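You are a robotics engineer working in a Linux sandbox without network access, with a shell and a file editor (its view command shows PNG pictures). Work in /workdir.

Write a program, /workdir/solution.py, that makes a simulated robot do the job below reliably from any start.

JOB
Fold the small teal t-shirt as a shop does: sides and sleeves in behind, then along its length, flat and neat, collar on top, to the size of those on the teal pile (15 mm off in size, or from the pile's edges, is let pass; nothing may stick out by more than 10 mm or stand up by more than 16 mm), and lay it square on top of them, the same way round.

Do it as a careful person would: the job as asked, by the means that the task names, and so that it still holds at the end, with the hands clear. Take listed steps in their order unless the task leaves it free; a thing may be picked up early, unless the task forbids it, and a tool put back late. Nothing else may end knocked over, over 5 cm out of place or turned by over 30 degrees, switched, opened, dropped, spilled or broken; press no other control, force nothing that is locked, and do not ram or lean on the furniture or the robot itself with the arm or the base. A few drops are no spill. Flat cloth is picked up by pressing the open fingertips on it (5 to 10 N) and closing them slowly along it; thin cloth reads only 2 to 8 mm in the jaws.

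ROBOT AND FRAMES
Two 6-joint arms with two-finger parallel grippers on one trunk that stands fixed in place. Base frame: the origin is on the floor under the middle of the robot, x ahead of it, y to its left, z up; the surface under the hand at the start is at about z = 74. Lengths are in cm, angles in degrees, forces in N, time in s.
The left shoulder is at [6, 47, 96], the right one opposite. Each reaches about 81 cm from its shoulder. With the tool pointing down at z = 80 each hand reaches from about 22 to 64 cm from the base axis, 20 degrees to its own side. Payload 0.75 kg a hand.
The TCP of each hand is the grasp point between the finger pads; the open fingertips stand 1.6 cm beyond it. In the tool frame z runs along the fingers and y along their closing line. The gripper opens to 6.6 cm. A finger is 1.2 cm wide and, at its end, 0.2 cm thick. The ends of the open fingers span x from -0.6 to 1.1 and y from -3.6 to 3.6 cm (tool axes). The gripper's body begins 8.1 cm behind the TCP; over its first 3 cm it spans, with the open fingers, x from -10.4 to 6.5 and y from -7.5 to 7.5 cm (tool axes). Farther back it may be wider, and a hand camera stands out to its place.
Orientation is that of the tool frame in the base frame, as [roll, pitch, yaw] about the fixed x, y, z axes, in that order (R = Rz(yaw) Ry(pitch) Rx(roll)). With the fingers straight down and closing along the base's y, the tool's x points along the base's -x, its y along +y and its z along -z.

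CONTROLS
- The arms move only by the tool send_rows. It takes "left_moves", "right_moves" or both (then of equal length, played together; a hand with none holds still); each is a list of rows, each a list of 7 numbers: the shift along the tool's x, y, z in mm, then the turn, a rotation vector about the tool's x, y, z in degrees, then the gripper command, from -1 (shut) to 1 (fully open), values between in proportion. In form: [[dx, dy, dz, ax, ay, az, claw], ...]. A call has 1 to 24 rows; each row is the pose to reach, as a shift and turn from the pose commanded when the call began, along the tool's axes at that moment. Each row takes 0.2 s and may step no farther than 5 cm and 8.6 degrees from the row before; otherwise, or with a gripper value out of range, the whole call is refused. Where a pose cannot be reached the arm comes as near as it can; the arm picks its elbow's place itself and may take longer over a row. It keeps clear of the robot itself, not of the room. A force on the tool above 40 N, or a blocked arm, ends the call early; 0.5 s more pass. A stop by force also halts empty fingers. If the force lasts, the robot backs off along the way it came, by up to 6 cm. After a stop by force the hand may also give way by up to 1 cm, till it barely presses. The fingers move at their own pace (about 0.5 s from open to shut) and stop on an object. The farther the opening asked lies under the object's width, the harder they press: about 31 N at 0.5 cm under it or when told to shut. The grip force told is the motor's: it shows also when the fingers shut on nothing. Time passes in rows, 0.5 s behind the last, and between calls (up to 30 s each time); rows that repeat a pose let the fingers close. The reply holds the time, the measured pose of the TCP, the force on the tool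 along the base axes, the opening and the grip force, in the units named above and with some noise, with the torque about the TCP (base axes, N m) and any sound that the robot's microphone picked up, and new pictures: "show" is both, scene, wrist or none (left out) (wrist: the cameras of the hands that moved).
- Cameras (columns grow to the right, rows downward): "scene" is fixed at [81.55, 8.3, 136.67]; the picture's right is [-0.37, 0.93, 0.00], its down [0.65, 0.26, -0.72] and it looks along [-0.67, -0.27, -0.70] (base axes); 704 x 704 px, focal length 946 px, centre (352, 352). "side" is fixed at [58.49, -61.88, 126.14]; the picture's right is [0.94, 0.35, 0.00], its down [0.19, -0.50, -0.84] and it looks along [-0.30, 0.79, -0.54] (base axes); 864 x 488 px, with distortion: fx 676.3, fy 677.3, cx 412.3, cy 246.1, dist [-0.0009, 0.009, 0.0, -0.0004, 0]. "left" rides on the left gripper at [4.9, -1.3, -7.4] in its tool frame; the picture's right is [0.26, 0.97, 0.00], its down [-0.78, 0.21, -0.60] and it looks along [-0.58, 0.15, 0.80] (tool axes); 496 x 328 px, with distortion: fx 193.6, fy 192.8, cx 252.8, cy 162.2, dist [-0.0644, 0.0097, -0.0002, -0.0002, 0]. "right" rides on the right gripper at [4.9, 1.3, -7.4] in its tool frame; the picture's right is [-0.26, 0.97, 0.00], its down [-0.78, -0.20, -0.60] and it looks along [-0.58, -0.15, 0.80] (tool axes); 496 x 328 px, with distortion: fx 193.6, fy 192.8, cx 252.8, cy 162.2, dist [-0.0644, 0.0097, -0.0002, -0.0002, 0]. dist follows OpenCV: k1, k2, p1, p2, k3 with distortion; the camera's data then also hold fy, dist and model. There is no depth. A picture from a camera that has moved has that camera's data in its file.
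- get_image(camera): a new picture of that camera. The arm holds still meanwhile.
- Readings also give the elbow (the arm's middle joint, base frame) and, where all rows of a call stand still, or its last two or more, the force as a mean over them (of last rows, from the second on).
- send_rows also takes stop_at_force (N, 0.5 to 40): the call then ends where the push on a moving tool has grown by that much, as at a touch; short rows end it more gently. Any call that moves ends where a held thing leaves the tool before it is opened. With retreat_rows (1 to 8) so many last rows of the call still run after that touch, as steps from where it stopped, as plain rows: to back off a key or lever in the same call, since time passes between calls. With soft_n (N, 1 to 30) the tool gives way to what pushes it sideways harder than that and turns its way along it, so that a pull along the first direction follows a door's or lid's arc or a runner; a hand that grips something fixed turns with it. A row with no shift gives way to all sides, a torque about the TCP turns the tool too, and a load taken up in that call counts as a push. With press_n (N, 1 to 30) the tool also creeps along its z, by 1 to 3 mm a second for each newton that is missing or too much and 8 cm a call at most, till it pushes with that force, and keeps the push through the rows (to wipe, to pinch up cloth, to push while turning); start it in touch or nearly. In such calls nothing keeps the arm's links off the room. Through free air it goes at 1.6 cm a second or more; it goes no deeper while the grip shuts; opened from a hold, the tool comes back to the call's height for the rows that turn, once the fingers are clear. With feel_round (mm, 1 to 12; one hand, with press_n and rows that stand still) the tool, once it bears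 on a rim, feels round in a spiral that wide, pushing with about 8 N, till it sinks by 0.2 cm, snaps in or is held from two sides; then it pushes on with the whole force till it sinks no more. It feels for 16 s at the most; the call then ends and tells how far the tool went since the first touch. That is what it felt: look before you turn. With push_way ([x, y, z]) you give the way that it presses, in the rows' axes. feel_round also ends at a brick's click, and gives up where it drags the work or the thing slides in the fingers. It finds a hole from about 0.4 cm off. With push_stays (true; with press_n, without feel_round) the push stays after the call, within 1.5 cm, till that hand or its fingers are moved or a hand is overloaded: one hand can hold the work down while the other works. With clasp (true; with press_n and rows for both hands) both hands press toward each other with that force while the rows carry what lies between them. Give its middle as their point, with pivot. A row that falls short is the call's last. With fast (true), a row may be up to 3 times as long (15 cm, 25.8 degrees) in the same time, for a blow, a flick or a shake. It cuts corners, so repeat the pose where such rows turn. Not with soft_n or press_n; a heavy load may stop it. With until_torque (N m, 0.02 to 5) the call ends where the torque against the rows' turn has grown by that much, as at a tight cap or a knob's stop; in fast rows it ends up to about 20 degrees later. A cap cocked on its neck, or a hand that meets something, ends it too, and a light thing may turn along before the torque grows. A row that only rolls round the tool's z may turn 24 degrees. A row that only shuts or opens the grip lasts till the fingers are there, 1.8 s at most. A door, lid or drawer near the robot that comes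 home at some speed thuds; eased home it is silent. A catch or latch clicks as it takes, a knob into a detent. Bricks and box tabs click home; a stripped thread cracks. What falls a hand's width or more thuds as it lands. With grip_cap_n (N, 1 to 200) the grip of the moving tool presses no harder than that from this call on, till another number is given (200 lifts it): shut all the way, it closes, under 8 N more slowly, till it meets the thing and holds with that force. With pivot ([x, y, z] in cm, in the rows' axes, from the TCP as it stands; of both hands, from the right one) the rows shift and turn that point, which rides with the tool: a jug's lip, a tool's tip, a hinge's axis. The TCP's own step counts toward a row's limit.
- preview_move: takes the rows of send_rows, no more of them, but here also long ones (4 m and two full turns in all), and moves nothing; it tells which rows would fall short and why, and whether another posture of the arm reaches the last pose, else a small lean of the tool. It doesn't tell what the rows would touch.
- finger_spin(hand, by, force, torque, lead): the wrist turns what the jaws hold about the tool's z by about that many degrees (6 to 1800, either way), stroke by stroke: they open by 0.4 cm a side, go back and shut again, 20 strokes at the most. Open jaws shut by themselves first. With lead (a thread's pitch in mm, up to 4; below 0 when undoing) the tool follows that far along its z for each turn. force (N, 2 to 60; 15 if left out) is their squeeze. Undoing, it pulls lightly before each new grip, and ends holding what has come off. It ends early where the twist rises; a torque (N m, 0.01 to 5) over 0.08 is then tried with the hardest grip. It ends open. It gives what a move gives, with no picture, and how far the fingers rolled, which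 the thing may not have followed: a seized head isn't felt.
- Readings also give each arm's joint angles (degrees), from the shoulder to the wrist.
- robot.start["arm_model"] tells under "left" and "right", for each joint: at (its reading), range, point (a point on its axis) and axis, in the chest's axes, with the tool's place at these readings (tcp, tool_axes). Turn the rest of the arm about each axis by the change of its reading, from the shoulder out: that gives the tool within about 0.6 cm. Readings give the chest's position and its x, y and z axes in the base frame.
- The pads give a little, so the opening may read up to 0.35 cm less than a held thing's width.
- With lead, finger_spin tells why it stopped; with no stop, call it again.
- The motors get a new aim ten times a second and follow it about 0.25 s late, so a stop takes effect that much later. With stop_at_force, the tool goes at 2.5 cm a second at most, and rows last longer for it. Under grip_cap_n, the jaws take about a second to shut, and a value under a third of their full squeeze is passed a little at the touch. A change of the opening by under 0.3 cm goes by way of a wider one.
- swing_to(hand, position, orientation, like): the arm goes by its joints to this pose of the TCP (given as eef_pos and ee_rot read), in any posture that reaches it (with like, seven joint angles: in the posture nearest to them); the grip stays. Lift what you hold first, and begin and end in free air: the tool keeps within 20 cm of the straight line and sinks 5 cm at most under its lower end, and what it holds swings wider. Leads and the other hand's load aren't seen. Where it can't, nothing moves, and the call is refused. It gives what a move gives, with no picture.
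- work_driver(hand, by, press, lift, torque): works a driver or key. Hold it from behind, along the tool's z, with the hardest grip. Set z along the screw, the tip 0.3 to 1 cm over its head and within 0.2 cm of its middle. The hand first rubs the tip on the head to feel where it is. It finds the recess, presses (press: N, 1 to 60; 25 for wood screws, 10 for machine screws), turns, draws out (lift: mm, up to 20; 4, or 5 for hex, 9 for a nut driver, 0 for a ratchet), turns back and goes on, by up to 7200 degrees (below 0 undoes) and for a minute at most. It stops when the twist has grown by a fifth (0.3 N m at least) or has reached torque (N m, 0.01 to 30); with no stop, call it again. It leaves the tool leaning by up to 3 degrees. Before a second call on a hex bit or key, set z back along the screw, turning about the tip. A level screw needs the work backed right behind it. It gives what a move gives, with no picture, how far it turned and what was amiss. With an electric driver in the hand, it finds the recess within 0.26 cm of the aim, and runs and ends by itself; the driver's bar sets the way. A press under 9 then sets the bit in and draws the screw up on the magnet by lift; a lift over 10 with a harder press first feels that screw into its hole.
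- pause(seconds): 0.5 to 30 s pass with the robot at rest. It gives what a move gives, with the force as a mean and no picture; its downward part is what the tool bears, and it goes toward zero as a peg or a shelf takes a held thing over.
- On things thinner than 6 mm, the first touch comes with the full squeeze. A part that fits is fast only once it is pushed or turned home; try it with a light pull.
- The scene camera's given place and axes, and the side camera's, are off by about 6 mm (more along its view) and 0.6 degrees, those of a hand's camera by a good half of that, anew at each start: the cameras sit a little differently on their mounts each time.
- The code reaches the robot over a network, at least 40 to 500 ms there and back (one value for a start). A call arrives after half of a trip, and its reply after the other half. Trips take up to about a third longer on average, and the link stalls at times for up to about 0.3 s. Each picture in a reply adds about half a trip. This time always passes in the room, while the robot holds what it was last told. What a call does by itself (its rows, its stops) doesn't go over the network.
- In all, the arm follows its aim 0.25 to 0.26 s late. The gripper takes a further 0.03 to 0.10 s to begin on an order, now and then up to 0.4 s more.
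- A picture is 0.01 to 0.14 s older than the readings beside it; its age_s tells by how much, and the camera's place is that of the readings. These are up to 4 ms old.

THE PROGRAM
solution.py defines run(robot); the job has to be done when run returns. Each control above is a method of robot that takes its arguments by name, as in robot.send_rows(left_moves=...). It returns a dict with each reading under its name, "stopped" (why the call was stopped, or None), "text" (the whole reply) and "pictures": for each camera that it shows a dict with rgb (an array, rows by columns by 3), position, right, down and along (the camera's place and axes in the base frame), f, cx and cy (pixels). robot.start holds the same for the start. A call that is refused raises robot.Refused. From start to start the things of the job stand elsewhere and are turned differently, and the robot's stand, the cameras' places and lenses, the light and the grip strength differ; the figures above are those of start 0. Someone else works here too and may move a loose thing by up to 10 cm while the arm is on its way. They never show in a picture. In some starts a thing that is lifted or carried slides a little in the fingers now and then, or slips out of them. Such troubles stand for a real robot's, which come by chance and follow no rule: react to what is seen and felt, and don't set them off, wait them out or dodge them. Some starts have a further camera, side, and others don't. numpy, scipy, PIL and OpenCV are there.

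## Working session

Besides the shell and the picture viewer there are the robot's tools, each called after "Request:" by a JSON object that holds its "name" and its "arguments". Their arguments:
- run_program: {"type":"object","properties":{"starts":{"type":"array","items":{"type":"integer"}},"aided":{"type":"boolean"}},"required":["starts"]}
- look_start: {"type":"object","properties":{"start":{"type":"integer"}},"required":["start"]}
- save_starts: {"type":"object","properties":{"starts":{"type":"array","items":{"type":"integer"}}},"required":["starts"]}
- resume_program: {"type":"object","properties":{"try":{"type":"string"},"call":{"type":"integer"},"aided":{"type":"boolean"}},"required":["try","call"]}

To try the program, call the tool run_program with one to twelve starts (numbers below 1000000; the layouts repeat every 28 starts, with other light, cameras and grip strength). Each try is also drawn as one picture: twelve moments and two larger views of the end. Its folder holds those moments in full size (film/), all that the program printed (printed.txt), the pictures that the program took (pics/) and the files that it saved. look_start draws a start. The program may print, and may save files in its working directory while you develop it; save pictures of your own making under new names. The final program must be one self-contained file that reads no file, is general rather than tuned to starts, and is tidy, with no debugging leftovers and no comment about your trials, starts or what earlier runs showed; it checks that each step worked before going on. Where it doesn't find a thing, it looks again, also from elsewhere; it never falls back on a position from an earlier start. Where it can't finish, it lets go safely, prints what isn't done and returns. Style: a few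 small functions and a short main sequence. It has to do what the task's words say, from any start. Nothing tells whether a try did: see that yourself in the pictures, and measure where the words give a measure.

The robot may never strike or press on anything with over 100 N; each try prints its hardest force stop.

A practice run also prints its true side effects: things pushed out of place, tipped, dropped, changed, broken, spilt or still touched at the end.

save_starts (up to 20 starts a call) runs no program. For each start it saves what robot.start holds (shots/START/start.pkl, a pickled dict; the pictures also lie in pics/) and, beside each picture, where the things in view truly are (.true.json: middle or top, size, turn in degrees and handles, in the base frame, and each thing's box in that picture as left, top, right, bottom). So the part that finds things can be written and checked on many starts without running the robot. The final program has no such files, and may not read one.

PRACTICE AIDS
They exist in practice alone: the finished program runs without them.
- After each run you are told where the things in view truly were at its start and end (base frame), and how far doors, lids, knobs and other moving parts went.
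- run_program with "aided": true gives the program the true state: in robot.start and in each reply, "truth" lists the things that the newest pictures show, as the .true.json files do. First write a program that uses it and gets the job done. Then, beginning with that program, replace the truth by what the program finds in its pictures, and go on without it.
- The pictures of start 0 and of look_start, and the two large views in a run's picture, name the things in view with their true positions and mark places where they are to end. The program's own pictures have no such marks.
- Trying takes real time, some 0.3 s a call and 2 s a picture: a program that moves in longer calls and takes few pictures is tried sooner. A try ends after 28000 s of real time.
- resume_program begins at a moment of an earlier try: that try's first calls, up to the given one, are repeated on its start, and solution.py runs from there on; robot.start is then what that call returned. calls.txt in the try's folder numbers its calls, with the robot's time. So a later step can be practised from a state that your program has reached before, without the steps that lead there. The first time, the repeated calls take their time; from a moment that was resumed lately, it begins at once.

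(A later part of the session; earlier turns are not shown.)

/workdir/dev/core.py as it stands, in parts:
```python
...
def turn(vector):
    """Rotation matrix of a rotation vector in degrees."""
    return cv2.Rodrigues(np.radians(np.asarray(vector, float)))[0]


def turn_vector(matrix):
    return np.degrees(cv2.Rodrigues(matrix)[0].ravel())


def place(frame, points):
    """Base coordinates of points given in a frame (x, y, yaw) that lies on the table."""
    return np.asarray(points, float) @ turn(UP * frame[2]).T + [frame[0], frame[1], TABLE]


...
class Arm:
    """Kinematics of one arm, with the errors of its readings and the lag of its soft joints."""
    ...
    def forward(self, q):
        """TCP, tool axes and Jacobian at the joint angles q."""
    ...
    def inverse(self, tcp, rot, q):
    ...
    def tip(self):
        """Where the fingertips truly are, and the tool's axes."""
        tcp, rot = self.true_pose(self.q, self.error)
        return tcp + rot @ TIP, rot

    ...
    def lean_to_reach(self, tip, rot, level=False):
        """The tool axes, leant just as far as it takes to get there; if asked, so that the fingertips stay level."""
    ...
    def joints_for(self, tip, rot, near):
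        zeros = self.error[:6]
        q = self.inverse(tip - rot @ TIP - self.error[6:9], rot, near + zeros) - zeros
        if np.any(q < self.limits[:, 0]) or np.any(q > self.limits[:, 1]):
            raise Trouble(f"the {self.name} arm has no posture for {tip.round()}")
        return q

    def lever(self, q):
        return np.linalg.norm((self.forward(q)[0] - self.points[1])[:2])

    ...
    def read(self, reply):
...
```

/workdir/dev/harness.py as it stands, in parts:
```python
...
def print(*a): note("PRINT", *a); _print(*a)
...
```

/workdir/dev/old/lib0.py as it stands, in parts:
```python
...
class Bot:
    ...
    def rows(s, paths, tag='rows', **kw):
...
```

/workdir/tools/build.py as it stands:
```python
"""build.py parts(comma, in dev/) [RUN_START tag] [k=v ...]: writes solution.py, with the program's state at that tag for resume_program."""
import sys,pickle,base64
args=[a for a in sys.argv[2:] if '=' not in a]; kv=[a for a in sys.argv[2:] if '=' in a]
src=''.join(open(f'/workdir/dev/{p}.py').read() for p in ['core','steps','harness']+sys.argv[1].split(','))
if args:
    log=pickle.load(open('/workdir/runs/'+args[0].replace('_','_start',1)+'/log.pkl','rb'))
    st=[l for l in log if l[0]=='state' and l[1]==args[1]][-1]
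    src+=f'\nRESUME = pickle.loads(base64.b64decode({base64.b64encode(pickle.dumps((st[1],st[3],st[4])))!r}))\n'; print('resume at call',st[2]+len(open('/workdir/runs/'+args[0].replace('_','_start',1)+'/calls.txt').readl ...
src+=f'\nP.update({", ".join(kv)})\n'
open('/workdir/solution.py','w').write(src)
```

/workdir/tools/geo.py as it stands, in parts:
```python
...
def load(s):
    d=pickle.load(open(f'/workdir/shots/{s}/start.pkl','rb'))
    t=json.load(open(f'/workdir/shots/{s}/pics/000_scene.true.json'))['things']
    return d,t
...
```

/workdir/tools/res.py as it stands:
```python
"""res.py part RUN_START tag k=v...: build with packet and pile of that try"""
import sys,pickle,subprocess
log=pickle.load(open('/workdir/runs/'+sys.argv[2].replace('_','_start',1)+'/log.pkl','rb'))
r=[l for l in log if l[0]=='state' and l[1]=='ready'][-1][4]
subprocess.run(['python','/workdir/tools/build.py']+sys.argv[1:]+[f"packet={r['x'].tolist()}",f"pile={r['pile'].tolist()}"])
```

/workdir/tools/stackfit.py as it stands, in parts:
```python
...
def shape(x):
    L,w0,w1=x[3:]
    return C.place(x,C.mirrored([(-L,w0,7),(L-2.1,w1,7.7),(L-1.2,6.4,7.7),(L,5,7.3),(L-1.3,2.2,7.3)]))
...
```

```bash
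cd /workdir && cat > tools/flare.py <<'EOF'
"""flare.py RUN...: hem flap corners (left,right) and neck, sideways, at each stage"""
import sys,glob,pickle,re,numpy as np
sys.path[:0]=['/workdir/dev']
import core as C
np.set_printoptions(precision=1,suppress=True,linewidth=220,floatmode='fixed',sign=' ')
for run in [a for a in sys.argv[1:] if a!='-v']:
  R=[]
  for d in sorted(glob.glob(f'/workdir/runs/{run}_start*')):
    log=pickle.load(open(d+'/log.pkl','rb')); truth=None; o={}
    for l in log:
        if l[0]=='call' and l[3].get('truth') and any('neck' in x for x in l[3]['truth']): truth=[x for x in l[3]['truth'] if 'neck' in x][0]
        if l[0]=='state':
            if l[1]=='ready': pile=l[4]['pile']
            f={'fit side1':lambda:l[4]['x'],'ready':lambda:l[4]['x'][:3]-[0,0,180],'hung':lambda:pile,'patted':lambda:pile}.get(l[1])
            if f and l[1] not in o:
                f=f(); loc=lambda p:((np.array(p)-[f[0],f[1],74])@C.turn(C.UP*f[2]))[1]
                o[l[1]]=np.r_[sorted([loc(c) for c in truth['own_corners'][:2]])[::-1],loc(truth['neck'])]
                if l[1]=='fit side1': o['w']=f[[5,3,6,4]]
    r=np.concatenate([o.get(k,np.full(3,np.nan)) for k in('w','fit side1','ready','hung','patted')]); R.append(r)
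    if '-v' in sys.argv: print(d.split('start')[-1].rjust(4),r[:4],*r[4:].reshape(-1,3))
  for f in(np.nanmean,np.nanstd): r=f(R,0); print(run,'hemL,R,shL,R',r[:4],*r[4:].reshape(-1,3))
EOF
python tools/flare.py 020 021 022 023 024 027 2>/dev/null; python tools/flare.py -v 024 027 2>/dev/null
```

```text
 700 [ 7.3  8.5  8.1  8.3] [ 2.3 -5.6  0.2] [ 5.6 -3.2 -0.7] [ 6.6 -5.9 -1.9] [ 8.9 -6.1 -1.3]
 703 [ 8.6  8.9  9.5  8.4] [ 3.2 -3.5 -0.1] [ 3.8 -3.7  0.3] [ 3.6 -5.7 -0.7] [ 6.6 -6.0  1.2]
 707 [ 7.0  9.1  8.4  8.1] [ 0.8 -3.8  0.3] [ 3.4 -3.4 -0.3] [ 4.9 -5.9 -1.4] [ 7.2 -7.2 -0.7]
 708 [ 8.3  8.3  8.5  8.3] [ 3.3 -2.9  0.7] [ 3.9 -3.9 -0.4] [ 3.1 -6.6 -1.4] [ 5.9 -6.9  0.3]
 709 [ 7.8  8.5  8.3  9.4] [ 1.9 -3.1 -0.2] [ 3.3 -2.9 -0.6] [ 4.4 -4.7 -1.8] [ 7.8 -5.2  0.0]
 710 [ 8.4  8.4  8.2  8.1] [ 3.9 -2.9  0.1] [ 3.1 -4.0 -0.5] [ 3.9 -4.9 -1.1] [ 5.3 -5.4  1.1]
 713 [ 8.1  8.5  8.4  8.5] [ 2.9 -3.2 -0.0] [ 3.3 -3.3 -0.2] [ 4.0 -5.1 -1.5] [ 6.9 -3.8 -0.0]
 715 [ 7.8  8.5  8.3  8.4] [ 3.1 -2.8 -0.0] [ 2.3 -3.9 -0.5] [ 2.5 -6.6 -0.7] [ 4.8 -7.5  0.4]
 718 [ 8.0  8.9  9.3  8.6] [ 2.9 -3.6  0.4] [ 4.4 -3.4  0.4] [ 3.9 -6.0 -1.0] [ 7.5 -5.6  1.7]
 720 [ 7.8  8.1  8.7  8.3] [ 2.2 -3.4 -0.3] [ 3.6 -3.1 -0.4] [ 2.5 -6.3 -1.5] [ 5.0 -6.9 -0.6]
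 723 [ 8.2  8.1  8.7  8.5] [ 2.9 -4.3 -0.3] [ 3.4 -3.6 -0.3] [ 2.1 -6.2 -1.1] [ 4.2 -7.2  1.3]
 724 [ 7.8  8.3  8.6  8.1] [ 1.9 -3.7 -0.3] [ 3.3 -3.7 -0.2] [ 2.9 -6.2 -1.5] [ 5.9 -5.4  1.3]
024 hemL,R,shL,R [ 7.9  8.5  8.6  8.4] [ 2.6 -3.6  0.0] [ 3.6 -3.5 -0.3] [ 3.7 -5.8 -1.3] [ 6.4 -6.1  0.4]
024 hemL,R,shL,R [ 0.5  0.3  0.4  0.3] [ 0.8  0.8  0.3] [ 0.8  0.3  0.3] [ 1.2  0.6  0.4] [ 1.3  1.0  0.9]
 728 [ 8.4  9.2  8.0  7.8] [ 4.0 -4.9  0.4] [ 6.0 -4.3 -0.5] [ 6.5 -4.9 15.7] [ 7.3 -2.5 15.2]
 729 [ 8.3  8.4  8.5  8.4] [ 3.4 -3.5 -0.1] [ 3.5 -3.6 -0.6] [ 4.6 -4.4 12.9] [ 4.1 -2.7 13.5]
 730 [ 8.8  8.1  8.5  8.6] [ 3.6 -2.5  0.3] [ 3.9 -3.0 -0.2] [ 3.5 -7.4 15.9] [ 6.7 -6.4 16.2]
 731 [ 7.8  7.6  8.3  8.5] [ 2.6 -0.0 -0.1] [ 0.5 -1.7 -0.1] [ nan  nan  nan] [ nan  nan  nan]
 733 [ 7.7  7.5  8.4  8.4] [ 1.4 -2.9  0.2] [ 2.8 -2.2 -0.3] [  3.5 -11.0  13.0] [ 5.7 -9.3 12.8]
 735 [ 8.7  7.6  8.7  8.0] [ 4.2 -2.3  0.3] [ 3.4 -3.9  0.7] [ 3.2 -4.3 -9.2] [ 4.0 -2.2 -9.6]
 738 [ 8.4  9.1  8.4  8.0] [ 3.6 -3.2  0.2] [ 3.5 -3.4  0.1] [ 2.5 -5.5 16.4] [ 6.7 -2.7 16.9]
 739 [ 8.4  8.3  8.3  8.6] [ 2.7 -3.4 -0.3] [ 3.7 -3.0 -0.5] [ 3.0 -5.5 15.4] [ 4.7 -2.9 14.8]
 740 [ 7.8  9.1  8.3  9.6] [ 3.5 -3.7  0.3] [ 3.6 -3.6 -0.2] [ 3.1 -9.4 13.1] [  5.6 -10.4  13.4]
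 744 [ 8.6  8.1  8.7  7.9] [ 3.7 -3.1 -0.3] [ 3.1 -4.2 -0.3] [ 3.5 -9.1 14.1] [  6.4 -11.7  14.2]
 747 [ 7.8  8.6  8.4  8.5] [ 2.5 -4.2 -0.6] [ 3.3 -4.6 -0.6] [ nan  nan  nan] [ nan  nan  nan]
 748 [ 8.2  8.0  8.6  8.0] [ 3.4 -3.4 -0.3] [ 2.9 -3.6  0.3] [ 3.8 -7.0 15.5] [ 4.5 -5.7 15.5]
027 hemL,R,shL,R [ 8.3  8.3  8.4  8.4] [ 3.2 -3.1  0.0] [ 3.4 -3.4 -0.2] [ 3.7 -6.8 12.3] [ 5.6 -5.6 12.3]
027 hemL,R,shL,R [ 0.4  0.6  0.2  0.5] [ 0.7  1.1  0.3] [ 1.2  0.8  0.4] [ 1.0  2.2  7.3] [ 1.1  3.4  7.4]
```

```bash
cd /workdir && cat > tools/pats.py <<'EOF'
"""pats.py RUN...: neck v, hem middle, hem spread, top at placed, poured and after each pat"""
import sys,glob,pickle,numpy as np
sys.path[:0]=['/workdir/dev']
import core as C
np.set_printoptions(precision=1,suppress=True,linewidth=220,floatmode='fixed',sign=' ')
R=[]
for run in [a for a in sys.argv[1:] if a!='-v']:
  for d in sorted(glob.glob(f'/workdir/runs/{run}_start*')):
    log=pickle.load(open(d+'/log.pkl','rb')); o=[]; pile=None; T=[]
    for l in log:
        if l[0]=='call' and l[3].get('truth') and any('neck' in x for x in l[3]['truth']): t=[x for x in l[3]['truth'] if 'neck' in x][0]
        if l[0]=='state':
            if l[1]=='ready': pile=l[4]['pile']
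            if l[1]=='patted' and pile is not None: break
            loc=lambda p:((np.array(p)-[pile[0],pile[1],74])@C.turn(C.UP*pile[2]))
            if pile is not None and l[1] in('placed','poured','patup'):
                c=[loc(c)[1] for c in t['own_corners'][:2]]; o.append([loc(t['neck'])[1],np.mean(c),abs(c[0]-c[1]),t['top_z']-80.1,loc(t['neck'])[0]])
    o=np.array(o).T
    if o.shape[-1:]==(8,): R.append(o)
    if '-v' in sys.argv and len(o): print(d.split('start')[-1].rjust(4),'neck',o[0],'top',o[3])
R=np.array(R); print(len(R))
for i,n in enumerate(['neck v','hem mid','hem spread','top','neck u']): print(n.ljust(10),'mean',R[:,i].mean(0),'std',R[:,i].std(0),'step std',np.diff(R[:,i]).std(0))
EOF
python tools/pats.py -v 024; python tools/pats.py 022 023; python tools/pats.py 021
```

```text
 700 neck [-1.4 -1.0 -1.0 -1.0 -1.1 -1.1 -1.3 -1.3] top [ 4.1  3.9  3.9  3.9  3.4  3.3  3.3  3.3]
 703 neck [ 1.7  1.6  1.6  1.6  1.5  1.4  1.2  1.2] top [ 4.2  3.6  3.2  3.1  2.8  2.9  2.7  2.6]
 707 neck [-0.3 -0.7 -0.6 -0.6 -0.7 -0.7 -0.7 -0.7] top [ 4.4  3.8  3.7  3.7  3.2  3.0  2.9  2.9]
 708 neck [ 0.1  0.5  0.5  0.5  0.4  0.3  0.3  0.3] top [ 3.9  3.6  3.5  3.5  3.1  2.9  2.8  2.8]
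 709 neck [ 0.1  0.0  0.1  0.1  0.1  0.0  0.0  0.0] top [ 4.2  3.4  3.3  3.2  3.0  2.8  2.6  2.7]
 710 neck [-0.3  1.3  1.3  1.3  1.2  1.3  1.1  1.1] top [ 4.5  3.3  3.0  3.0  2.8  2.8  2.8  2.8]
 713 neck [-0.1 -0.2 -0.2 -0.2 -0.1 -0.0 -0.0 -0.0] top [ 4.4  3.3  3.0  3.0  2.7  2.6  2.6  2.7]
 715 neck [ 0.5  0.5  0.5  0.5  0.6  0.6  0.3  0.4] top [ 4.0  3.5  3.4  3.4  3.1  3.1  3.1  2.9]
 718 neck [ 1.5  1.6  1.6  1.6  1.4  1.7  1.7  1.7] top [ 4.2  3.8  3.7  3.7  3.5  3.3  3.3  3.2]
 720 neck [-0.0 -0.3 -0.4 -0.4 -0.5 -0.4 -0.6 -0.6] top [ 4.2  3.3  3.2  3.2  2.9  2.8  2.9  2.9]
 723 neck [-0.3  1.3  1.3  1.3  1.4  1.4  1.3  1.3] top [ 3.8  3.5  3.2  3.1  3.0  2.8  2.8  2.6]
 724 neck [ 1.3  1.1  1.1  1.1  1.1  1.3  1.3  1.3] top [ 4.3  3.4  3.1  2.9  2.8  2.7  2.8  2.7]
12
neck v     mean [ 0.2  0.5  0.5  0.5  0.4  0.5  0.4  0.4] std [ 0.8  0.9  0.9  0.9  0.9  0.9  0.9  0.9] step std [ 0.6  0.0  0.0  0.1  0.1  0.1  0.0]
hem mid    mean [ 0.2  0.2  0.2  0.2  0.2  0.2  0.1  0.1] std [ 1.0  1.0  1.0  1.0  1.0  1.0  1.0  1.0] step std [ 0.2  0.0  0.0  0.1  0.1  0.1  0.0]
hem spread mean [ 12.2  12.2  12.2  12.2  12.2  12.4  12.5  12.4] std [ 1.3  1.3  1.3  1.3  1.3  1.2  1.3  1.3] step std [ 0.2  0.1  0.1  0.1  0.2  0.1  0.0]
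top        mean [ 4.2  3.5  3.4  3.3  3.0  2.9  2.9  2.8] std [ 0.2  0.2  0.3  0.3  0.2  0.2  0.2  0.2] step std [ 0.3  0.1  0.1  0.1  0.1  0.1  0.1]
neck u     mean [ 8.8  8.9  8.8  8.8  8.7  8.9  9.0  9.0] std [ 0.6  0.5  0.6  0.5  0.6  0.6  0.6  0.6] step std [ 0.4  0.1  0.1  0.1  0.1  0.1  0.0]
24
neck v     mean [-0.1  0.3  0.3  0.3  0.3  0.3  0.2  0.2] std [ 0.9  1.0  1.0  1.0  1.0  1.0  1.0  1.0] step std [ 0.7  0.1  0.0  0.1  0.1  0.1  0.0]
hem mid    mean [-0.2 -0.1 -0.1 -0.1 -0.1 -0.1 -0.1 -0.1] std [ 0.9  1.0  0.9  0.9  1.0  1.0  1.0  1.0] step std [ 0.4  0.1  0.0  0.1  0.1  0.1  0.0]
hem spread mean [ 11.5  11.6  11.5  11.5  11.7  11.8  11.8  11.8] std [ 1.7  1.8  1.8  1.8  1.8  1.9  1.9  2.0] step std [ 0.2  0.1  0.1  0.1  0.1  0.1  0.1]
top        mean [ 4.2  3.4  3.3  3.2  3.0  2.9  2.8  2.8] std [ 0.2  0.3  0.3  0.2  0.2  0.2  0.2  0.2] step std [ 0.3  0.2  0.1  0.1  0.1  0.1  0.1]
neck u     mean [ 8.8  8.7  8.6  8.6  8.5  8.6  8.8  8.7] std [ 0.5  0.6  0.6  0.6  0.6  0.6  0.6  0.6] step std [ 0.4  0.1  0.1  0.1  0.1  0.1  0.1]
11
neck v     mean [ 0.1  0.5  0.6  0.5  0.5  0.5  0.5  0.5] std [ 1.4  1.4  1.4  1.5  1.5  1.5  1.5  1.5] step std [ 0.4  0.1  0.1  0.1  0.1  0.1  0.1]
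hem mid    mean [ 0.0  0.1  0.1  0.1  0.1  0.2  0.1  0.1] std [ 0.8  0.9  0.9  0.9  0.8  0.9  0.9  0.9] step std [ 0.2  0.0  0.0  0.1  0.1  0.1  0.0]
hem spread mean [ 11.3  11.3  11.4  11.4  11.5  11.5  11.5  11.5] std [ 1.9  1.9  1.9  1.9  1.9  2.0  1.9  2.0] step std [ 0.1  0.0  0.1  0.1  0.2  0.1  0.0]
top        mean [ 4.0  3.4  3.4  3.3  3.1  3.0  2.9  2.9] std [ 0.2  0.2  0.2  0.3  0.2  0.2  0.2  0.2] step std [ 0.2  0.0  0.0  0.1  0.1  0.1  0.1]
neck u     mean [ 9.2  9.1  9.0  8.9  8.8  9.1  9.2  9.2] std [ 0.6  0.6  0.6  0.6  0.6  0.6  0.6  0.6] step std [ 0.3  0.1  0.1  0.1  0.1  0.1  0.1]
```

```bash
cd /workdir && cat > tools/rel.py <<'EOF'
"""rel.py RUN...: what the release does"""
import sys,glob,pickle,numpy as np
sys.path[:0]=['/workdir/dev']
import core as C
np.set_printoptions(precision=1,suppress=True,linewidth=220,floatmode='fixed',sign=' ')
R=[]
for run in sys.argv[1:]:
  for d in sorted(glob.glob(f'/workdir/runs/{run}_start*')):
    log=pickle.load(open(d+'/log.pkl','rb')); o={}; pile=None
    for l in log:
        if l[0]=='call' and l[3].get('truth') and any('neck' in x for x in l[3]['truth']): t=[x for x in l[3]['truth'] if 'neck' in x][0]
        if l[0]=='state':
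            if l[1]=='ready': pile=l[4]['pile']; pk=l[4]['x']; fr=np.r_[C.place(pk,(-pk[3],0,0))[:2],pk[2]-180]
            if pile is not None and l[1] in('ready','pinched right','hung','placed','poured'):
                f=fr if l[1] in('ready','pinched right') else pile
                loc=lambda p:((np.array(p)-[f[0],f[1],74])@C.turn(C.UP*f[2])); A=[]
                for n in C.SIDE: a=C.Arm.__new__(C.Arm); a.__dict__.update(l[3][n]); A.append(a)
                o[l[1]]=dict(n=loc(t['neck']),h=loc(t['own_corners'][:2]),m=loc(t['centre']),tips=loc([a.tip()[0] for a in A]),g=np.array([a.gap for a in A]))
    if 'poured' not in o: continue
    a,b=o['placed'],o['poured']; k=o['pinched right']
    R.append((b['n'][1]-a['n'][1],f"{d.split('/')[-1][:3]}_{d.split('start')[-1]:4s} pile{pile} dneck{(b['n']-a['n'])[:2]} dhem u{(b['h']-a['h'])[:,0]} tips u{a['tips'][:,0]} z{a['tips'][:,2]} neck v {np.array([o[s]['n'][1] for s in o])}"))
for r in sorted(R): print(r[1])
EOF
python tools/rel.py 021 022 023 024
```

```text
024_707  pile[ 38.8 -18.0  13.5] dneck[-0.1 -0.4] dhem u[ 0.1 -0.3] tips u[-6.0 -6.2] z[ 7.6  8.2] neck v [-0.3 -0.1 -1.4 -0.3 -0.7]
022_263  pile[ 35.4 -17.3  -5.7] dneck[ 0.1 -0.3] dhem u[ 0.1 -0.1] tips u[-6.4 -6.5] z[ 7.9  8.2] neck v [-0.3 -0.7 -2.3 -2.4 -2.7]
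024_720  pile[ 34.6 -18.3 -13.6] dneck[ 0.3 -0.2] dhem u[ 0.1 -0.1] tips u[-6.0 -6.1] z[ 8.1  8.3] neck v [-0.4 -0.5 -1.5 -0.0 -0.3]
022_55   pile[ 35.5 -17.3  -5.0] dneck[ 0.1 -0.2] dhem u[ 0.0  0.1] tips u[-6.2 -6.5] z[ 8.0  8.0] neck v [-1.1 -1.4 -2.3 -1.4 -1.6]
023_633  pile[ 36.7 -17.0  -6.7] dneck[ 0.2 -0.2] dhem u[ 0.2  0.1] tips u[-5.9 -6.4] z[ 7.5  8.2] neck v [ 0.5 -0.2  0.6  1.2  1.0]
024_724  pile[ 41.3 -16.2  25.0] dneck[ 0.1 -0.2] dhem u[ 0.1  0.1] tips u[-5.9 -6.1] z[ 7.9  8.4] neck v [-0.2 -0.3 -1.5  1.3  1.1]
021_9    pile[ 37.6 -17.3  13.5] dneck[ 0.2 -0.1] dhem u[ 0.2  0.1] tips u[-6.6 -6.6] z[ 7.9  8.2] neck v [-0.9 -0.9 -0.2  1.0  0.8]
024_713  pile[ 39.1 -17.1  24.2] dneck[ 0.3 -0.1] dhem u[ 0.1  0.0] tips u[-6.1 -6.2] z[ 8.2  8.2] neck v [-0.2  0.0 -1.5 -0.1 -0.2]
023_574  pile[ 36.8 -17.3   0.9] dneck[ 0.2 -0.1] dhem u[ 0.1  0.1] tips u[-5.9 -6.3] z[ 7.9  8.4] neck v [-0.4 -0.7 -0.8  1.0  0.9]
024_715  pile[ 42.6 -18.0  16.0] dneck[ 0.3 -0.1] dhem u[ 0.2  0.1] tips u[-6.0 -6.1] z[ 8.2  8.3] neck v [-0.5 -0.7 -0.7  0.5  0.5]
024_709  pile[ 37.3 -16.0  13.2] dneck[ 0.3 -0.1] dhem u[ 0.2  0.2] tips u[-6.1 -6.3] z[ 8.4  8.1] neck v [-0.6 -0.3 -1.8  0.1  0.0]
023_477  pile[ 35.0 -17.3  -5.0] dneck[ 0.4 -0.1] dhem u[ 0.1  0.3] tips u[-6.2 -6.4] z[ 7.5  8.1] neck v [-0.3 -0.6 -2.4 -0.4 -0.5]
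024_703  pile[ 36.1 -18.2 -11.8] dneck[ 0.3 -0.0] dhem u[ 0.2  0.2] tips u[-5.8 -6.2] z[ 8.1  8.2] neck v [ 0.3  0.4 -0.7  1.7  1.6]
023_537  pile[ 41.7 -17.6  21.9] dneck[ 0.0  0.0] dhem u[ 0.1  0.0] tips u[-5.4 -6.0] z[ 7.4  8.2] neck v [-0.2 -0.4 -1.0  0.2  0.2]
023_506  pile[ 35.1 -17.3  -5.3] dneck[ 0.1  0.0] dhem u[ 0.1  0.0] tips u[-6.1 -6.4] z[ 7.9  8.1] neck v [-0.2 -0.5 -0.9  0.0  0.1]
021_4    pile[ 38.1 -17.5  -3.0] dneck[ 0.2  0.0] dhem u[ 0.1  0.1] tips u[-6.7 -6.8] z[ 7.9  8.2] neck v [-0.0 -0.1 -2.0 -0.9 -0.9]
022_144  pile[ 37.6 -17.3  -2.6] dneck[ 0.3  0.0] dhem u[ 0.2  0.1] tips u[-6.3 -6.5] z[ 7.8  8.2] neck v [-0.5 -0.5 -0.5  0.0  0.0]
023_698  pile[ 34.5 -17.0  -4.8] dneck[ 0.2  0.0] dhem u[ 0.1  0.1] tips u[-6.0 -6.4] z[ 7.7  8.2] neck v [-0.4 -0.5 -1.6  0.1  0.1]
023_375  pile[ 35.4 -16.8  -5.3] dneck[ 0.2  0.0] dhem u[ 0.2  0.1] tips u[-6.3 -6.4] z[ 7.4  8.3] neck v [ 0.0 -0.1 -0.2  1.2  1.2]
022_132  pile[ 34.9 -16.8  -5.6] dneck[ 0.2  0.0] dhem u[ 0.1  0.2] tips u[-5.5 -6.5] z[ 8.2  8.4] neck v [-0.5 -0.5 -1.5 -0.8 -0.8]
022_190  pile[ 37.1 -17.1  -8.4] dneck[ 0.3  0.0] dhem u[ 0.0  0.3] tips u[-6.2 -6.5] z[ 7.7  8.1] neck v [ 0.9  0.9 -1.0  0.9  0.9]
023_604  pile[ 38.7 -17.4  19.0] dneck[ 0.1  0.1] dhem u[ 0.0  0.1] tips u[-6.0 -6.3] z[ 8.1  8.2] neck v [ 0.1 -0.1 -0.3  1.3  1.4]
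022_236  pile[ 39.0 -17.2  16.4] dneck[ 0.1  0.1] dhem u[ 0.2  0.0] tips u[-6.2 -6.6] z[ 7.9  8.3] neck v [-0.3 -0.4 -1.7 -0.1 -0.0]
024_718  pile[ 37.7 -15.3   5.0] dneck[ 0.2  0.1] dhem u[ 0.1  0.1] tips u[-5.7 -5.9] z[ 8.1  8.3] neck v [ 0.4  0.0 -1.0  1.5  1.6]
021_3    pile[ 35.9 -17.0  -5.8] dneck[ 0.3  0.1] dhem u[ 0.1  0.2] tips u[-6.3 -6.6] z[ 8.0  8.2] neck v [ 0.2  0.2 -1.0 -0.3 -0.2]
022_71   pile[ 42.1 -17.2  19.7] dneck[ 0.2  0.2] dhem u[ 0.1  0.1] tips u[-6.2 -6.3] z[ 7.6  8.2] neck v [-0.1 -0.0 -1.0  0.4  0.6]
022_108  pile[ 41.6 -17.3  20.7] dneck[ 0.1  0.2] dhem u[ 0.1  0.2] tips u[-5.9 -6.4] z[ 7.8  8.3] neck v [-0.9 -1.0 -2.0  0.1  0.3]
021_24   pile[ 41.7 -17.3  21.7] dneck[-0.1  0.3] dhem u[ 0.1  0.1] tips u[-5.5 -6.3] z[ 7.5  8.2] neck v [-0.1 -0.4 -1.1  1.9  2.2]
021_12   pile[ 37.9 -17.3  20.8] dneck[-0.2  0.3] dhem u[ 0.1  0.0] tips u[-6.6 -6.7] z[ 8.4  8.1] neck v [ 0.1  0.2 -2.1  0.4  0.7]
024_700  pile[ 42.1 -16.5  24.2] dneck[ 0.0  0.3] dhem u[ 0.3  0.1] tips u[-5.8 -6.2] z[ 7.0  8.4] neck v [-0.7 -1.3 -1.9 -1.4 -1.0]
021_25   pile[ 41.4 -17.2  17.8] dneck[-0.0  0.3] dhem u[ 0.1  0.2] tips u[-6.1 -6.6] z[ 7.6  8.2] neck v [ 0.2  0.2 -0.9  0.2  0.5]
024_708  pile[ 38.5 -17.4  -5.7] dneck[ 0.2  0.4] dhem u[ 0.1  0.2] tips u[-5.6 -6.2] z[ 7.8  8.1] neck v [-0.4 -0.8 -1.4  0.1  0.5]
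021_13   pile[ 40.1 -17.5  18.6] dneck[-0.2  0.5] dhem u[ 0.2  0.2] tips u[-6.5 -6.9] z[ 7.7  8.2] neck v [ 0.1  0.0 -2.3  0.1  0.6]
023_419  pile[ 35.2 -17.2  -6.1] dneck[-0.2  0.5] dhem u[ 0.0  0.1] tips u[-5.9 -6.3] z[ 8.1  8.2] neck v [-0.4 -0.6 -1.2 -0.2  0.2]
022_331  pile[ 35.8 -17.3  -4.3] dneck[-0.1  0.5] dhem u[-0.1  0.1] tips u[-6.0 -6.6] z[ 7.8  8.3] neck v [-0.0 -0.6 -1.3 -0.4  0.1]
022_299  pile[ 35.3 -17.0  -4.9] dneck[-0.0  0.5] dhem u[ 0.1  0.3] tips u[-6.0 -6.6] z[ 7.9  8.0] neck v [-0.2 -0.1 -1.8 -1.1 -0.6]
021_15   pile[ 41.5 -17.5  21.2] dneck[-0.0  0.5] dhem u[ 0.0  0.1] tips u[-6.1 -6.7] z[ 7.6  8.1] neck v [-0.1 -0.3 -0.2  1.4  1.9]
022_343  pile[ 39.5 -17.5  17.3] dneck[-0.1  0.7] dhem u[ 0.1  0.3] tips u[-6.0 -6.5] z[ 7.9  8.3] neck v [ 0.1 -0.2 -1.2  0.9  1.5]
021_0    pile[ 41.2 -17.8  19.7] dneck[-0.4  0.7] dhem u[ 0.0  0.2] tips u[-6.3 -6.7] z[ 7.5  8.2] neck v [ 0.2 -0.2  0.1  0.8  1.5]
021_27   pile[ 35.6 -17.2  -4.6] dneck[-0.3  0.8] dhem u[ 0.1  0.1] tips u[-6.4 -6.9] z[ 7.5  8.2] neck v [-0.2  0.0 -2.1 -3.7 -3.0]
023_665  pile[ 38.0 -17.7  17.7] dneck[-0.5  1.1] dhem u[-0.1 -0.0] tips u[-5.5 -6.3] z[ 7.4  8.3] neck v [ 0.2  0.2 -0.7  0.2  1.3]
021_20   pile[ 35.0 -16.8  -5.6] dneck[-0.6  1.1] dhem u[-1.1 -0.0] tips u[-6.1 -6.5] z[ 7.2  8.5] neck v [-0.3 -0.7 -1.9  0.5  1.7]
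022_209  pile[ 40.2 -16.8  18.9] dneck[-0.6  1.6] dhem u[ 0.1  0.1] tips u[-5.5 -6.5] z[ 7.2  8.3] neck v [-0.6 -0.6 -2.5 -1.3  0.3]
024_710  pile[ 41.5 -19.8  18.9] dneck[-0.6  1.6] dhem u[-0.5 -0.2] tips u[-5.1 -6.0] z[ 7.4  8.2] neck v [-0.5 -0.2 -1.1 -0.3  1.3]
024_723  pile[ 33.8 -17.9  -5.1] dneck[-1.0  1.6] dhem u[-0.4  0.1] tips u[-5.2 -6.4] z[ 7.5  8.4] neck v [-0.3 -0.3 -1.1 -0.3  1.3]
023_439  pile[ 35.1 -16.9  -5.1] dneck[-0.9  1.9] dhem u[-1.0  0.1] tips u[-5.3 -6.3] z[ 7.6  8.2] neck v [ 0.2 -0.4 -1.6 -1.2  0.7]
023_454  pile[ 34.6 -16.9  -6.0] dneck[-1.5  2.4] dhem u[-2.1 -0.7] tips u[-5.4 -6.5] z[ 7.5  8.1] neck v [ 0.1 -0.1 -1.3 -0.9  1.4]
```

```bash
cd /workdir && cat > tools/lagq.py <<'EOF'
import sys,glob,pickle,numpy as np
sys.path[:0]=['/workdir/dev']
import core as C
np.set_printoptions(precision=2,suppress=True,linewidth=220,floatmode='fixed',sign=' ')
R={}
for run in sys.argv[1:]:
  for d in sorted(glob.glob(f'/workdir/runs/{run}_start*')):
    for l in pickle.load(open(d+'/log.pkl','rb')):
        if l[0]=='state' and (l[1] in('hung','placed','poured','laid3') or l[1][0]=='s' and l[1][1:].isdigit()):
            for n in C.SIDE:
                a=C.Arm.__new__(C.Arm); a.__dict__.update(l[3][n]); rot=a.lean_to_reach(*a.goal); q=a.joints_for(a.goal[0],rot,a.q)
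                R.setdefault((l[1],n),[]).append(np.r_[q,a.q-q,a.q-a.aim,a.tip()[0]-a.goal[0],np.linalg.norm(C.turn_vector(rot.T@a.goal[1])),a.lever(q)])
for k,v in R.items():
    v=np.array(v); m,s=v.mean(0),v.std(0); print(*k,'q',m[:6].round(),'lean+,lever',m[21:].round(),'\n   q-goal',m[6:12],'+-',s[6:12],'tip',m[18:21],'+-',s[18:21])
EOF
python tools/lagq.py 022 023 024; python tools/lagq.py 031 | grep -A1 left | grep -v '^--'
```

```text
laid3 left q [ 30.00  69.00  38.00  26.00  38.00 -47.00] lean+,lever [  3.00  71.00] 
   q-goal [ 0.00  1.03 -1.10 -0.53  0.84  0.77] +- [ 0.13  0.41  0.87  0.35  0.47  0.31] tip [-0.13  0.07 -0.70] +- [ 0.19  0.15  0.31]
laid3 right q [ 31.00  69.00  39.00  25.00  35.00 -44.00] lean+,lever [  5.00  71.00] 
   q-goal [-0.07  1.10 -1.06 -0.53  0.90  0.65] +- [ 0.14  0.31  0.65  0.39  0.95  0.39] tip [-0.13 -0.16 -0.83] +- [ 0.17  0.13  0.26]
hung left q [ 49.00  47.00  37.00  21.00  48.00 -40.00] lean+,lever [ 26.00  71.00] 
   q-goal [ 0.15  0.57 -0.85 -0.36  1.02  0.35] +- [ 0.15  0.57  1.15  0.29  0.57  0.33] tip [-0.19 -0.08 -0.34] +- [ 0.23  0.11  0.24]
hung right q [ 18.00  24.00  65.00  29.00  83.00 -77.00] lean+,lever [  2.00  50.00] 
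   q-goal [-0.27 -0.54  0.03  0.32  0.33 -0.17] +- [ 0.17  0.51  0.99  0.20  0.48  0.43] tip [-0.13 -0.17  0.47] +- [ 0.15  0.11  0.23]
placed left q [ 66.00  47.00  66.00   6.00  38.00 -25.00] lean+,lever [  0.00  63.00] 
   q-goal [-0.54  0.44 -0.57  0.01  0.02  0.02] +- [ 0.29  0.38  0.51  0.37  0.37  0.38] tip [ 0.64  0.08 -0.11] +- [ 0.29  0.19  0.31]
placed right q [  30.00    8.00  136.00   60.00   29.00 -120.00] lean+,lever [  0.00  34.00] 
   q-goal [ 0.10 -0.36 -0.12  0.72 -0.05 -0.75] +- [ 0.21  0.25  0.22  0.86  0.22  0.87] tip [ 0.17  0.23  0.32] +- [ 0.09  0.11  0.11]
poured left q [ 69.00  40.00  66.00   3.00  45.00 -21.00] lean+,lever [  0.00  62.00] 
   q-goal [ 0.54  0.88  0.18  0.14  0.17  0.29] +- [ 0.32  0.51  0.46  0.30  0.37  0.41] tip [-0.70  0.04 -1.12] +- [ 0.38  0.13  0.62]
poured right q [ 33.00  -6.00 137.00  38.00  36.00 -92.00] lean+,lever [  0.00  32.00] 
   q-goal [ 0.11  0.16  0.18  0.23 -0.06 -0.16] +- [ 0.20  0.25  0.24  0.51  0.24  0.73] tip [-0.15  0.00 -0.16] +- [ 0.10  0.10  0.10]
s1 left q [ 52.00  44.00  38.00  12.00  54.00 -27.00] lean+,lever [ 18.00  69.00] 
   q-goal [ 0.37 -0.59  1.33 -0.37  0.73  0.21] +- [ 0.00  0.00  0.00  0.00  0.00  0.00] tip [-0.63  0.20 -0.53] +- [ 0.00  0.00  0.00]
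s2 left q [ 52.00  44.00  38.00  12.00  54.00 -27.00] lean+,lever [ 18.00  69.00] 
   q-goal [ 0.11 -0.23  0.47 -0.17 -0.58  0.20] +- [ 0.00  0.00  0.00  0.00  0.00  0.00] tip [-0.02 -0.06  0.05] +- [ 0.00  0.00  0.00]
s3 left q [ 52.00  44.00  38.00  12.00  54.00 -27.00] lean+,lever [ 18.00  69.00] 
   q-goal [ 0.10  0.05  0.02 -0.07 -0.24 -0.00] +- [ 0.00  0.00  0.00  0.00  0.00  0.00] tip [-0.03 -0.10 -0.02] +- [ 0.00  0.00  0.00]
s4 left q [ 53.00  49.00  38.00  11.00  57.00 -27.00] lean+,lever [ 10.00  68.00] 
   q-goal [ 0.05  0.34 -0.58 -0.30  0.18  0.28] +- [ 0.00  0.00  0.00  0.00  0.00  0.00] tip [ 0.08 -0.06 -0.04] +- [ 0.00  0.00  0.00]
s5 left q [ 56.00  51.00  38.00   9.00  61.00 -24.00] lean+,lever [  3.00  67.00] 
   q-goal [-0.16 -0.15  0.11  0.14 -0.51 -0.37] +- [ 0.00  0.00  0.00  0.00  0.00  0.00] tip [ 0.22 -0.03  0.21] +- [ 0.00  0.00  0.00]
s6 left q [ 63.00  48.00  49.00  -2.00  52.00 -17.00] lean+,lever [  0.00  66.00] 
   q-goal [ 0.10  0.56 -0.27  0.06  0.42  0.43] +- [ 0.00  0.00  0.00  0.00  0.00  0.00] tip [-0.17  0.03 -0.54] +- [ 0.00  0.00  0.00]
s7 left q [69.00 50.00 60.00 -6.00 40.00 -9.00] lean+,lever [  0.00  65.00] 
   q-goal [-0.03 -0.20 -0.39  0.07  0.47  0.13] +- [ 0.00  0.00  0.00  0.00  0.00  0.00] tip [ 0.06 -0.07  0.41] +- [ 0.00  0.00  0.00]
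poured left q [72.00 45.00 58.00 -8.00 48.00 -5.00] lean+,lever [  0.00  65.00] 
   q-goal [-0.00  0.24  0.27 -0.21 -0.37  0.35] +- [ 0.00  0.00  0.00  0.00  0.00  0.00] tip [ 0.04  0.05 -0.39] +- [ 0.00  0.00  0.00]
```

```bash
cd /workdir && python tools/res.py r1 024_707 'pinched right' dz=0.2 "way=[(10,[('e',-1,3),('e',-6,8),('e',-9,12,0,6,0,10)]),(10,[('e',-10,15,0,6,0,25),('e',-10,25,0,6,0,25),('p',9,22,0,6,0,25)]),(8,[('p',8,17.8,0,6,0,25),('p',6,15.8,0,6,0,25),('p',1,12.8,0,6,0,20)]),(7,[('p',-4,8.2,8),('p',-8,4.3,8),('p',-9.85,2.1,8)])]"
```

```text
resume at call 201
```

Request:
{"name": "resume_program", "arguments": {"try": "024_start707", "call": 201, "aided": true}}

```text
start 707: the program ran to its end; ended at 356 s after 19 calls; force stops 0; side effects: tee pile was pushed out of place; picture: runs/032_start707/film.png
truly, at the start (base frame, cm): small teal t-shirt middle [44.9, -7.0, 74.2], its own corners (two of the hem, then the upper outer ends) [[24.9, -22.8, 74.2], [23.9, 7.4, 74.3], [54.2, 16.4, 74.3], [55.8, -29.6, 74.3]], the middle of its top edge [62.9, -6.4, 74.2], 100% lying open; folded teal t-shirt middle [40.0, -40.5, 79.1], turned -106.0 degrees; folded teal t-shirt middle [39.2, -40.4, 77.0], turned -105.0 degrees; folded teal t-shirt middle [39.6, -41.1, 75.0], turned -108.0 degrees
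truly, at the end (base frame, cm): small teal t-shirt middle [38.8, -18.3, 81.3], its own corners (two of the hem, then the upper outer ends) [[45.7, -9.9, 80.9], [46.9, -22.7, 81.7], [42.5, -13.0, 81.3], [43.1, -22.3, 83.0]], the middle of its top edge [48.5, -16.2, 80.3], 28% lying open; folded teal t-shirt middle [40.2, -17.3, 79.1], turned -76.0 degrees; folded teal t-shirt middle [39.5, -17.0, 77.0], turned -75.0 degrees; folded teal t-shirt middle [40.2, -17.1, 75.0], turned -76.0 degrees
s1 L [12.5, 6.1, 27.8] R [12.4, -6.3, 28.1] neck [14.3, -0.4, 10.6] hem [11.2, 5.3, 11.4] [11.4, -5.5, 12.4] top 24.2
s2 L [4.6, 5.8, 18.1] R [4.6, -6.0, 18.6] neck [11.9, -0.6, 3.5] hem [10.0, 5.8, 6.3] [9.0, -6.0, 6.3] top 14.7
s3 L [-5.7, 6.1, 7.5] R [-6.1, -6.0, 8.3] neck [9.9, -0.6, 6.3] hem [8.7, 6.3, 6.9] [6.8, -6.4, 7.9] top 4.3
poured L [-10.1, 6.3, 12.5] R [-9.5, -6.0, 13.8] neck [9.9, -0.6, 6.3] hem [8.6, 6.2, 6.9] [6.8, -6.5, 7.7] top 3.5
top [ 0.7 -0.2 -4.5] [20.3 16.  19. ]
```

```bash
cd /workdir && python tools/res.py r1 024_707 'pinched right' dz=0.2 "way=[(10,[('e',-1,3),('e',-6,8),('e',-9,12,0,6,8,0)]),(10,[('e',-10,15,0,6,15),('e',-10,25,0,6,15),('p',9,22,0,6,15)]),(8,[('p',8,17.8,0,6,15),('p',6,15.8,0,6,15),('p',1,12.8,0,6,15)]),(7,[('p',-4,8.2,8,6,10),('p',-8,4.3,8,6,5),('p',-9.85,2.1,8)])]"
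```

```text
resume at call 201
```

Request:
{"name": "resume_program", "arguments": {"try": "024_start707", "call": 201, "aided": true}}

```text
start 707: the program ran to its end; ended at 370 s after 27 calls; force stops 0; side effects: tee pile was pushed out of place; picture: runs/033_start707/film.png
truly, at the start (base frame, cm): small teal t-shirt middle [44.9, -7.0, 74.2], its own corners (two of the hem, then the upper outer ends) [[24.9, -22.8, 74.2], [23.9, 7.4, 74.3], [54.2, 16.4, 74.3], [55.8, -29.6, 74.3]], the middle of its top edge [62.9, -6.4, 74.2], 100% lying open; folded teal t-shirt middle [40.0, -40.5, 79.1], turned -106.0 degrees; folded teal t-shirt middle [39.2, -40.4, 77.0], turned -105.0 degrees; folded teal t-shirt middle [39.6, -41.1, 75.0], turned -108.0 degrees
truly, at the end (base frame, cm): small teal t-shirt middle [38.4, -18.3, 81.5], its own corners (two of the hem, then the upper outer ends) [[45.4, -9.1, 80.8], [46.0, -23.0, 80.9], [42.2, -13.2, 80.7], [43.0, -22.4, 83.5]], the middle of its top edge [48.2, -16.5, 80.3], 28% lying open; folded teal t-shirt middle [40.2, -17.3, 79.1], turned -76.0 degrees; folded teal t-shirt middle [39.5, -17.0, 77.0], turned -75.0 degrees; folded teal t-shirt middle [40.2, -17.1, 75.0], turned -76.0 degrees
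s1 L [12.6, 6.0, 28.0] R [12.4, -6.2, 28.3] neck [14.3, -0.3, 10.9] hem [11.6, 5.0, 11.7] [11.2, -4.8, 13.0] top 24.6
s2 L [4.6, 5.6, 18.6] R [4.5, -6.0, 18.5] neck [11.7, -0.3, 3.7] hem [9.5, 5.7, 6.7] [9.1, -4.5, 6.3] top 14.8
s3 L [-6.1, 5.8, 8.8] R [-6.1, -6.1, 8.2] neck [9.4, 0.1, 6.4] hem [8.6, 7.2, 7.3] [6.4, -5.9, 7.1] top 4.3
poured L [-9.4, 5.9, 14.2] R [-9.4, -6.0, 14.1] neck [9.5, -0.8, 6.3] hem [8.5, 7.1, 6.8] [5.9, -6.6, 6.9] top 4.1
top [ 0.4 -0.2 -4.1] [19.9 16.1 19.5]
```

```bash
ls /workdir/runs | tail -1
```

```text
033_start707
```

```bash
cd /workdir && cat > tools/aimtrack.py <<'EOF'
import sys,glob,pickle,numpy as np
sys.path[:0]=['/workdir/dev']
import core as C
np.set_printoptions(precision=2,suppress=True,linewidth=220,floatmode='fixed',sign=' ')
n='left'
def go(log,state):
    a=C.Arm.__new__(C.Arm); a.__dict__.update(state); tcp,rot,_=a.forward(a.aim); tcp=tcp+a.sunk; q0=a.q; aim=a.aim; k=0
    for l in log:
        if l[0]=='call' and n+'_moves' in l[2]:
            if 'press_n' in l[2] or k>7: break
            k+=1; rows=np.array(l[2][n+'_moves']); before=a.inverse(tcp+rot@rows[-2,:3]/10,rot@C.turn(rows[-2,3:6]),aim)
            tcp,rot=tcp+rot@rows[-1,:3]/10,rot@C.turn(rows[-1,3:6]); a.read(l[3]); aim=a.inverse(tcp,rot,a.q)
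            print('  ',len(rows),'last step',aim-before,'lag',a.q-aim,'tcp lag',a.forward(a.q)[0]-tcp,'lever',round(a.lever(a.q)),'F',l[3][n+'_wrist_force'])
for t in sys.argv[1:]:
    print(t); t=t.split('<'); load=lambda s:pickle.load(open('/workdir/runs/'+s.replace('_','_start')+'/log.pkl','rb'))
    log=load(t[-1]); i=[i for i,l in enumerate(log) if l[0]=='state' and l[1]=='pinched right'][-1]
    go(log[i:] if len(t)==1 else load(t[0]),log[i][3][n])
EOF
python tools/aimtrack.py '032_707<024_707' '033_707<024_707' 024_723 024_709
```

```text
032_707<024_707
   10 last step [ 1.58 -3.68  2.22 -2.08 -1.31  6.52] lag [ 0.60  0.25  0.80 -1.30  1.61  0.75] tcp lag [-1.26  0.33 -0.76] lever 40 F [7.6, -4.4, -4.0]
   13 last step [ 0.92  3.02 -4.25 -1.41  0.81  2.75] lag [ 0.75 -0.19  0.96  0.18  1.62 -0.75] tcp lag [-1.18  0.16 -0.75] lever 47 F [-5.4, 5.2, -2.8]
   13 last step [ 0.33  1.19  0.87 -0.83 -6.55  1.45] lag [ 0.97 -0.16  1.49  0.57  1.49 -0.71] tcp lag [-1.41 -0.35 -1.36] lever 70 F [0.8, -0.7, 2.8]
   9 last step [ 0.93  0.33  0.96  0.18  0.95 -0.35] lag [ 1.00 -0.78  3.00  0.34 -0.15 -0.38] tcp lag [-1.49 -0.05 -1.18] lever 68 F [0.5, -1.0, 2.7]
   12 last step [ 0.62  0.40  0.70 -0.59 -1.05  1.04] lag [ 0.62 -1.15  2.61  0.41  0.03 -0.19] tcp lag [-1.11  0.59 -0.44] lever 65 F [2.7, -1.8, 5.0]
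   8 last step [ 0.03 -0.74 -1.00  0.16  1.73 -0.23] lag [ 1.16  1.10  3.06  0.78  0.08 -0.17] tcp lag [-1.87  0.81 -3.39] lever 64 F [0.3, -3.1, -5.0]
   14 last step [-5.52 -0.47 -1.18  0.63  3.92 -2.16] lag [ 0.96  1.26  0.16 -0.38  1.68  0.00] tcp lag [-0.67 -0.20 -0.87] lever 35 F [1.7, -0.4, -5.1]
033_707<024_707
   10 last step [-0.42 -2.81  2.53  3.62  1.02 -2.93] lag [ 0.88  0.16  0.81 -2.50  0.81  2.50] tcp lag [-1.29  0.29 -0.79] lever 39 F [7.0, -4.6, -5.1]
   13 last step [ 1.35  2.45 -3.76 -1.25 -0.73  3.14] lag [ 0.71 -0.23  1.00 -0.84  1.79  0.91] tcp lag [-1.36  0.10 -0.73] lever 48 F [-6.1, 4.3, -1.0]
   12 last step [ 0.90  1.18 -0.18 -0.44 -6.32  1.12] lag [ 0.97 -0.28  2.36 -0.22  1.30 -0.04] tcp lag [-1.45 -0.28 -1.80] lever 70 F [-11.8, 12.8, -3.3]
   9 last step [ 1.20 -0.98  3.32  0.07 -2.61  0.52] lag [ 1.01  1.64  1.64 -0.01  0.96 -0.47] tcp lag [-1.58 -0.05 -3.38] lever 68 F [11.5, -15.2, -1.3]
   12 last step [ 0.75  1.46 -2.01 -0.94  2.26  1.32] lag [ 0.96 -1.14  3.86  0.74 -0.50 -0.41] tcp lag [-1.71  0.78 -1.25] lever 65 F [-4.0, 14.3, 1.0]
   8 last step [ 0.04 -0.73 -1.00  0.17  1.73 -0.23] lag [ 1.08  1.32  2.67  0.26  0.46  0.24] tcp lag [-1.60  0.76 -3.46] lever 65 F [0.7, -3.5, -5.0]
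   14 last step [-5.47 -0.47 -0.90  0.64  3.67 -2.11] lag [ 1.02  1.34  0.25 -0.45  1.54  0.07] tcp lag [-0.66 -0.23 -0.98] lever 36 F [2.3, -0.9, -5.3]
024_723
   7 last step [ 0.87 -3.15  2.40 -0.60  0.49  1.56] lag [ 0.50  0.50  1.36 -0.74  0.54 -0.05] tcp lag [-1.33  0.32 -1.08] lever 43 F [7.9, -4.2, -4.6]
   14 last step [ 1.23  3.13 -4.73 -0.69  0.91  1.90] lag [ 0.75 -0.63  1.30 -0.18  1.22  0.39] tcp lag [-1.28  0.14 -0.41] lever 47 F [-6.3, 5.3, -3.7]
   13 last step [ 0.84  1.53 -0.81  0.61 -6.78 -0.30] lag [ 1.11 -1.04  3.86  0.26  0.42 -0.22] tcp lag [-1.72 -0.29 -1.79] lever 71 F [-12.7, 13.5, -2.5]
   9 last step [ 0.83  0.02  1.24 -0.48  1.69  0.72] lag [ 1.26 -1.13  3.67  0.40 -0.60 -0.25] tcp lag [-1.77 -0.21 -1.06] lever 67 F [-4.9, 6.0, 1.0]
   12 last step [ 0.58  0.97  1.29  0.03 -1.61  0.28] lag [ 0.40 -0.97  1.60  0.28 -0.30 -0.23] tcp lag [-0.66  0.29  0.09] lever 62 F [3.7, -4.1, 8.0]
   10 last step [ 0.03 -0.98 -0.73 -0.39  1.68  0.51] lag [ 1.39  0.87  2.44  0.59  0.61  0.07] tcp lag [-2.09  0.81 -2.59] lever 60 F [0.7, -0.2, -6.9]
   8 last step [-0.01  2.21  0.23  3.46 -1.58 -3.93] lag [ 1.33 -1.01  2.05 -0.36  0.43  0.73] tcp lag [-1.89  0.30 -0.31] lever 61 F [0.6, -1.0, 4.6]
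024_709
   7 last step [ 0.98 -3.16  2.24 -0.83  0.34  1.92] lag [ 0.61  0.64  0.74 -1.68  0.94  1.44] tcp lag [-1.20  0.29 -0.96] lever 42 F [7.8, -5.3, -5.0]
   13 last step [ 1.14  2.74 -3.91 -0.93  0.55  2.67] lag [ 0.81  0.12  0.42 -0.72  1.97  0.79] tcp lag [-1.11  0.11 -0.62] lever 44 F [-6.7, 4.9, -3.2]
   13 last step [ 0.59  1.05 -0.32 -0.31 -5.57  1.09] lag [ 0.90  1.41 -1.11  0.05  2.95  0.41] tcp lag [-1.24 -0.47 -1.49] lever 68 F [-7.4, 9.4, -2.2]
   10 last step [ 1.18 -1.60  4.48 -0.30 -3.06  0.63] lag [ 1.02  2.14  0.36  0.32  2.06 -0.19] tcp lag [-1.60 -0.07 -3.00] lever 65 F [14.4, -19.2, 0.5]
   13 last step [ 0.65  0.65  0.50 -0.84 -1.08  1.32] lag [ 0.91 -1.02  2.06  1.36  0.65 -1.12] tcp lag [-1.54  0.49 -0.37] lever 63 F [1.9, -2.7, 3.6]
   8 last step [ 0.05 -0.94 -0.73  0.26  1.66 -0.32] lag [ 1.03  1.21  2.43  1.27  0.57 -0.76] tcp lag [-1.75  0.86 -3.12] lever 62 F [0.4, -0.3, -6.4]
   6 last step [-0.02  2.25  0.21  4.10 -2.20 -4.26] lag [ 1.27 -0.90  2.27  1.29  0.76 -0.87] tcp lag [-1.97  0.50 -0.63] lever 61 F [0.5, 0.8, 3.1]
```

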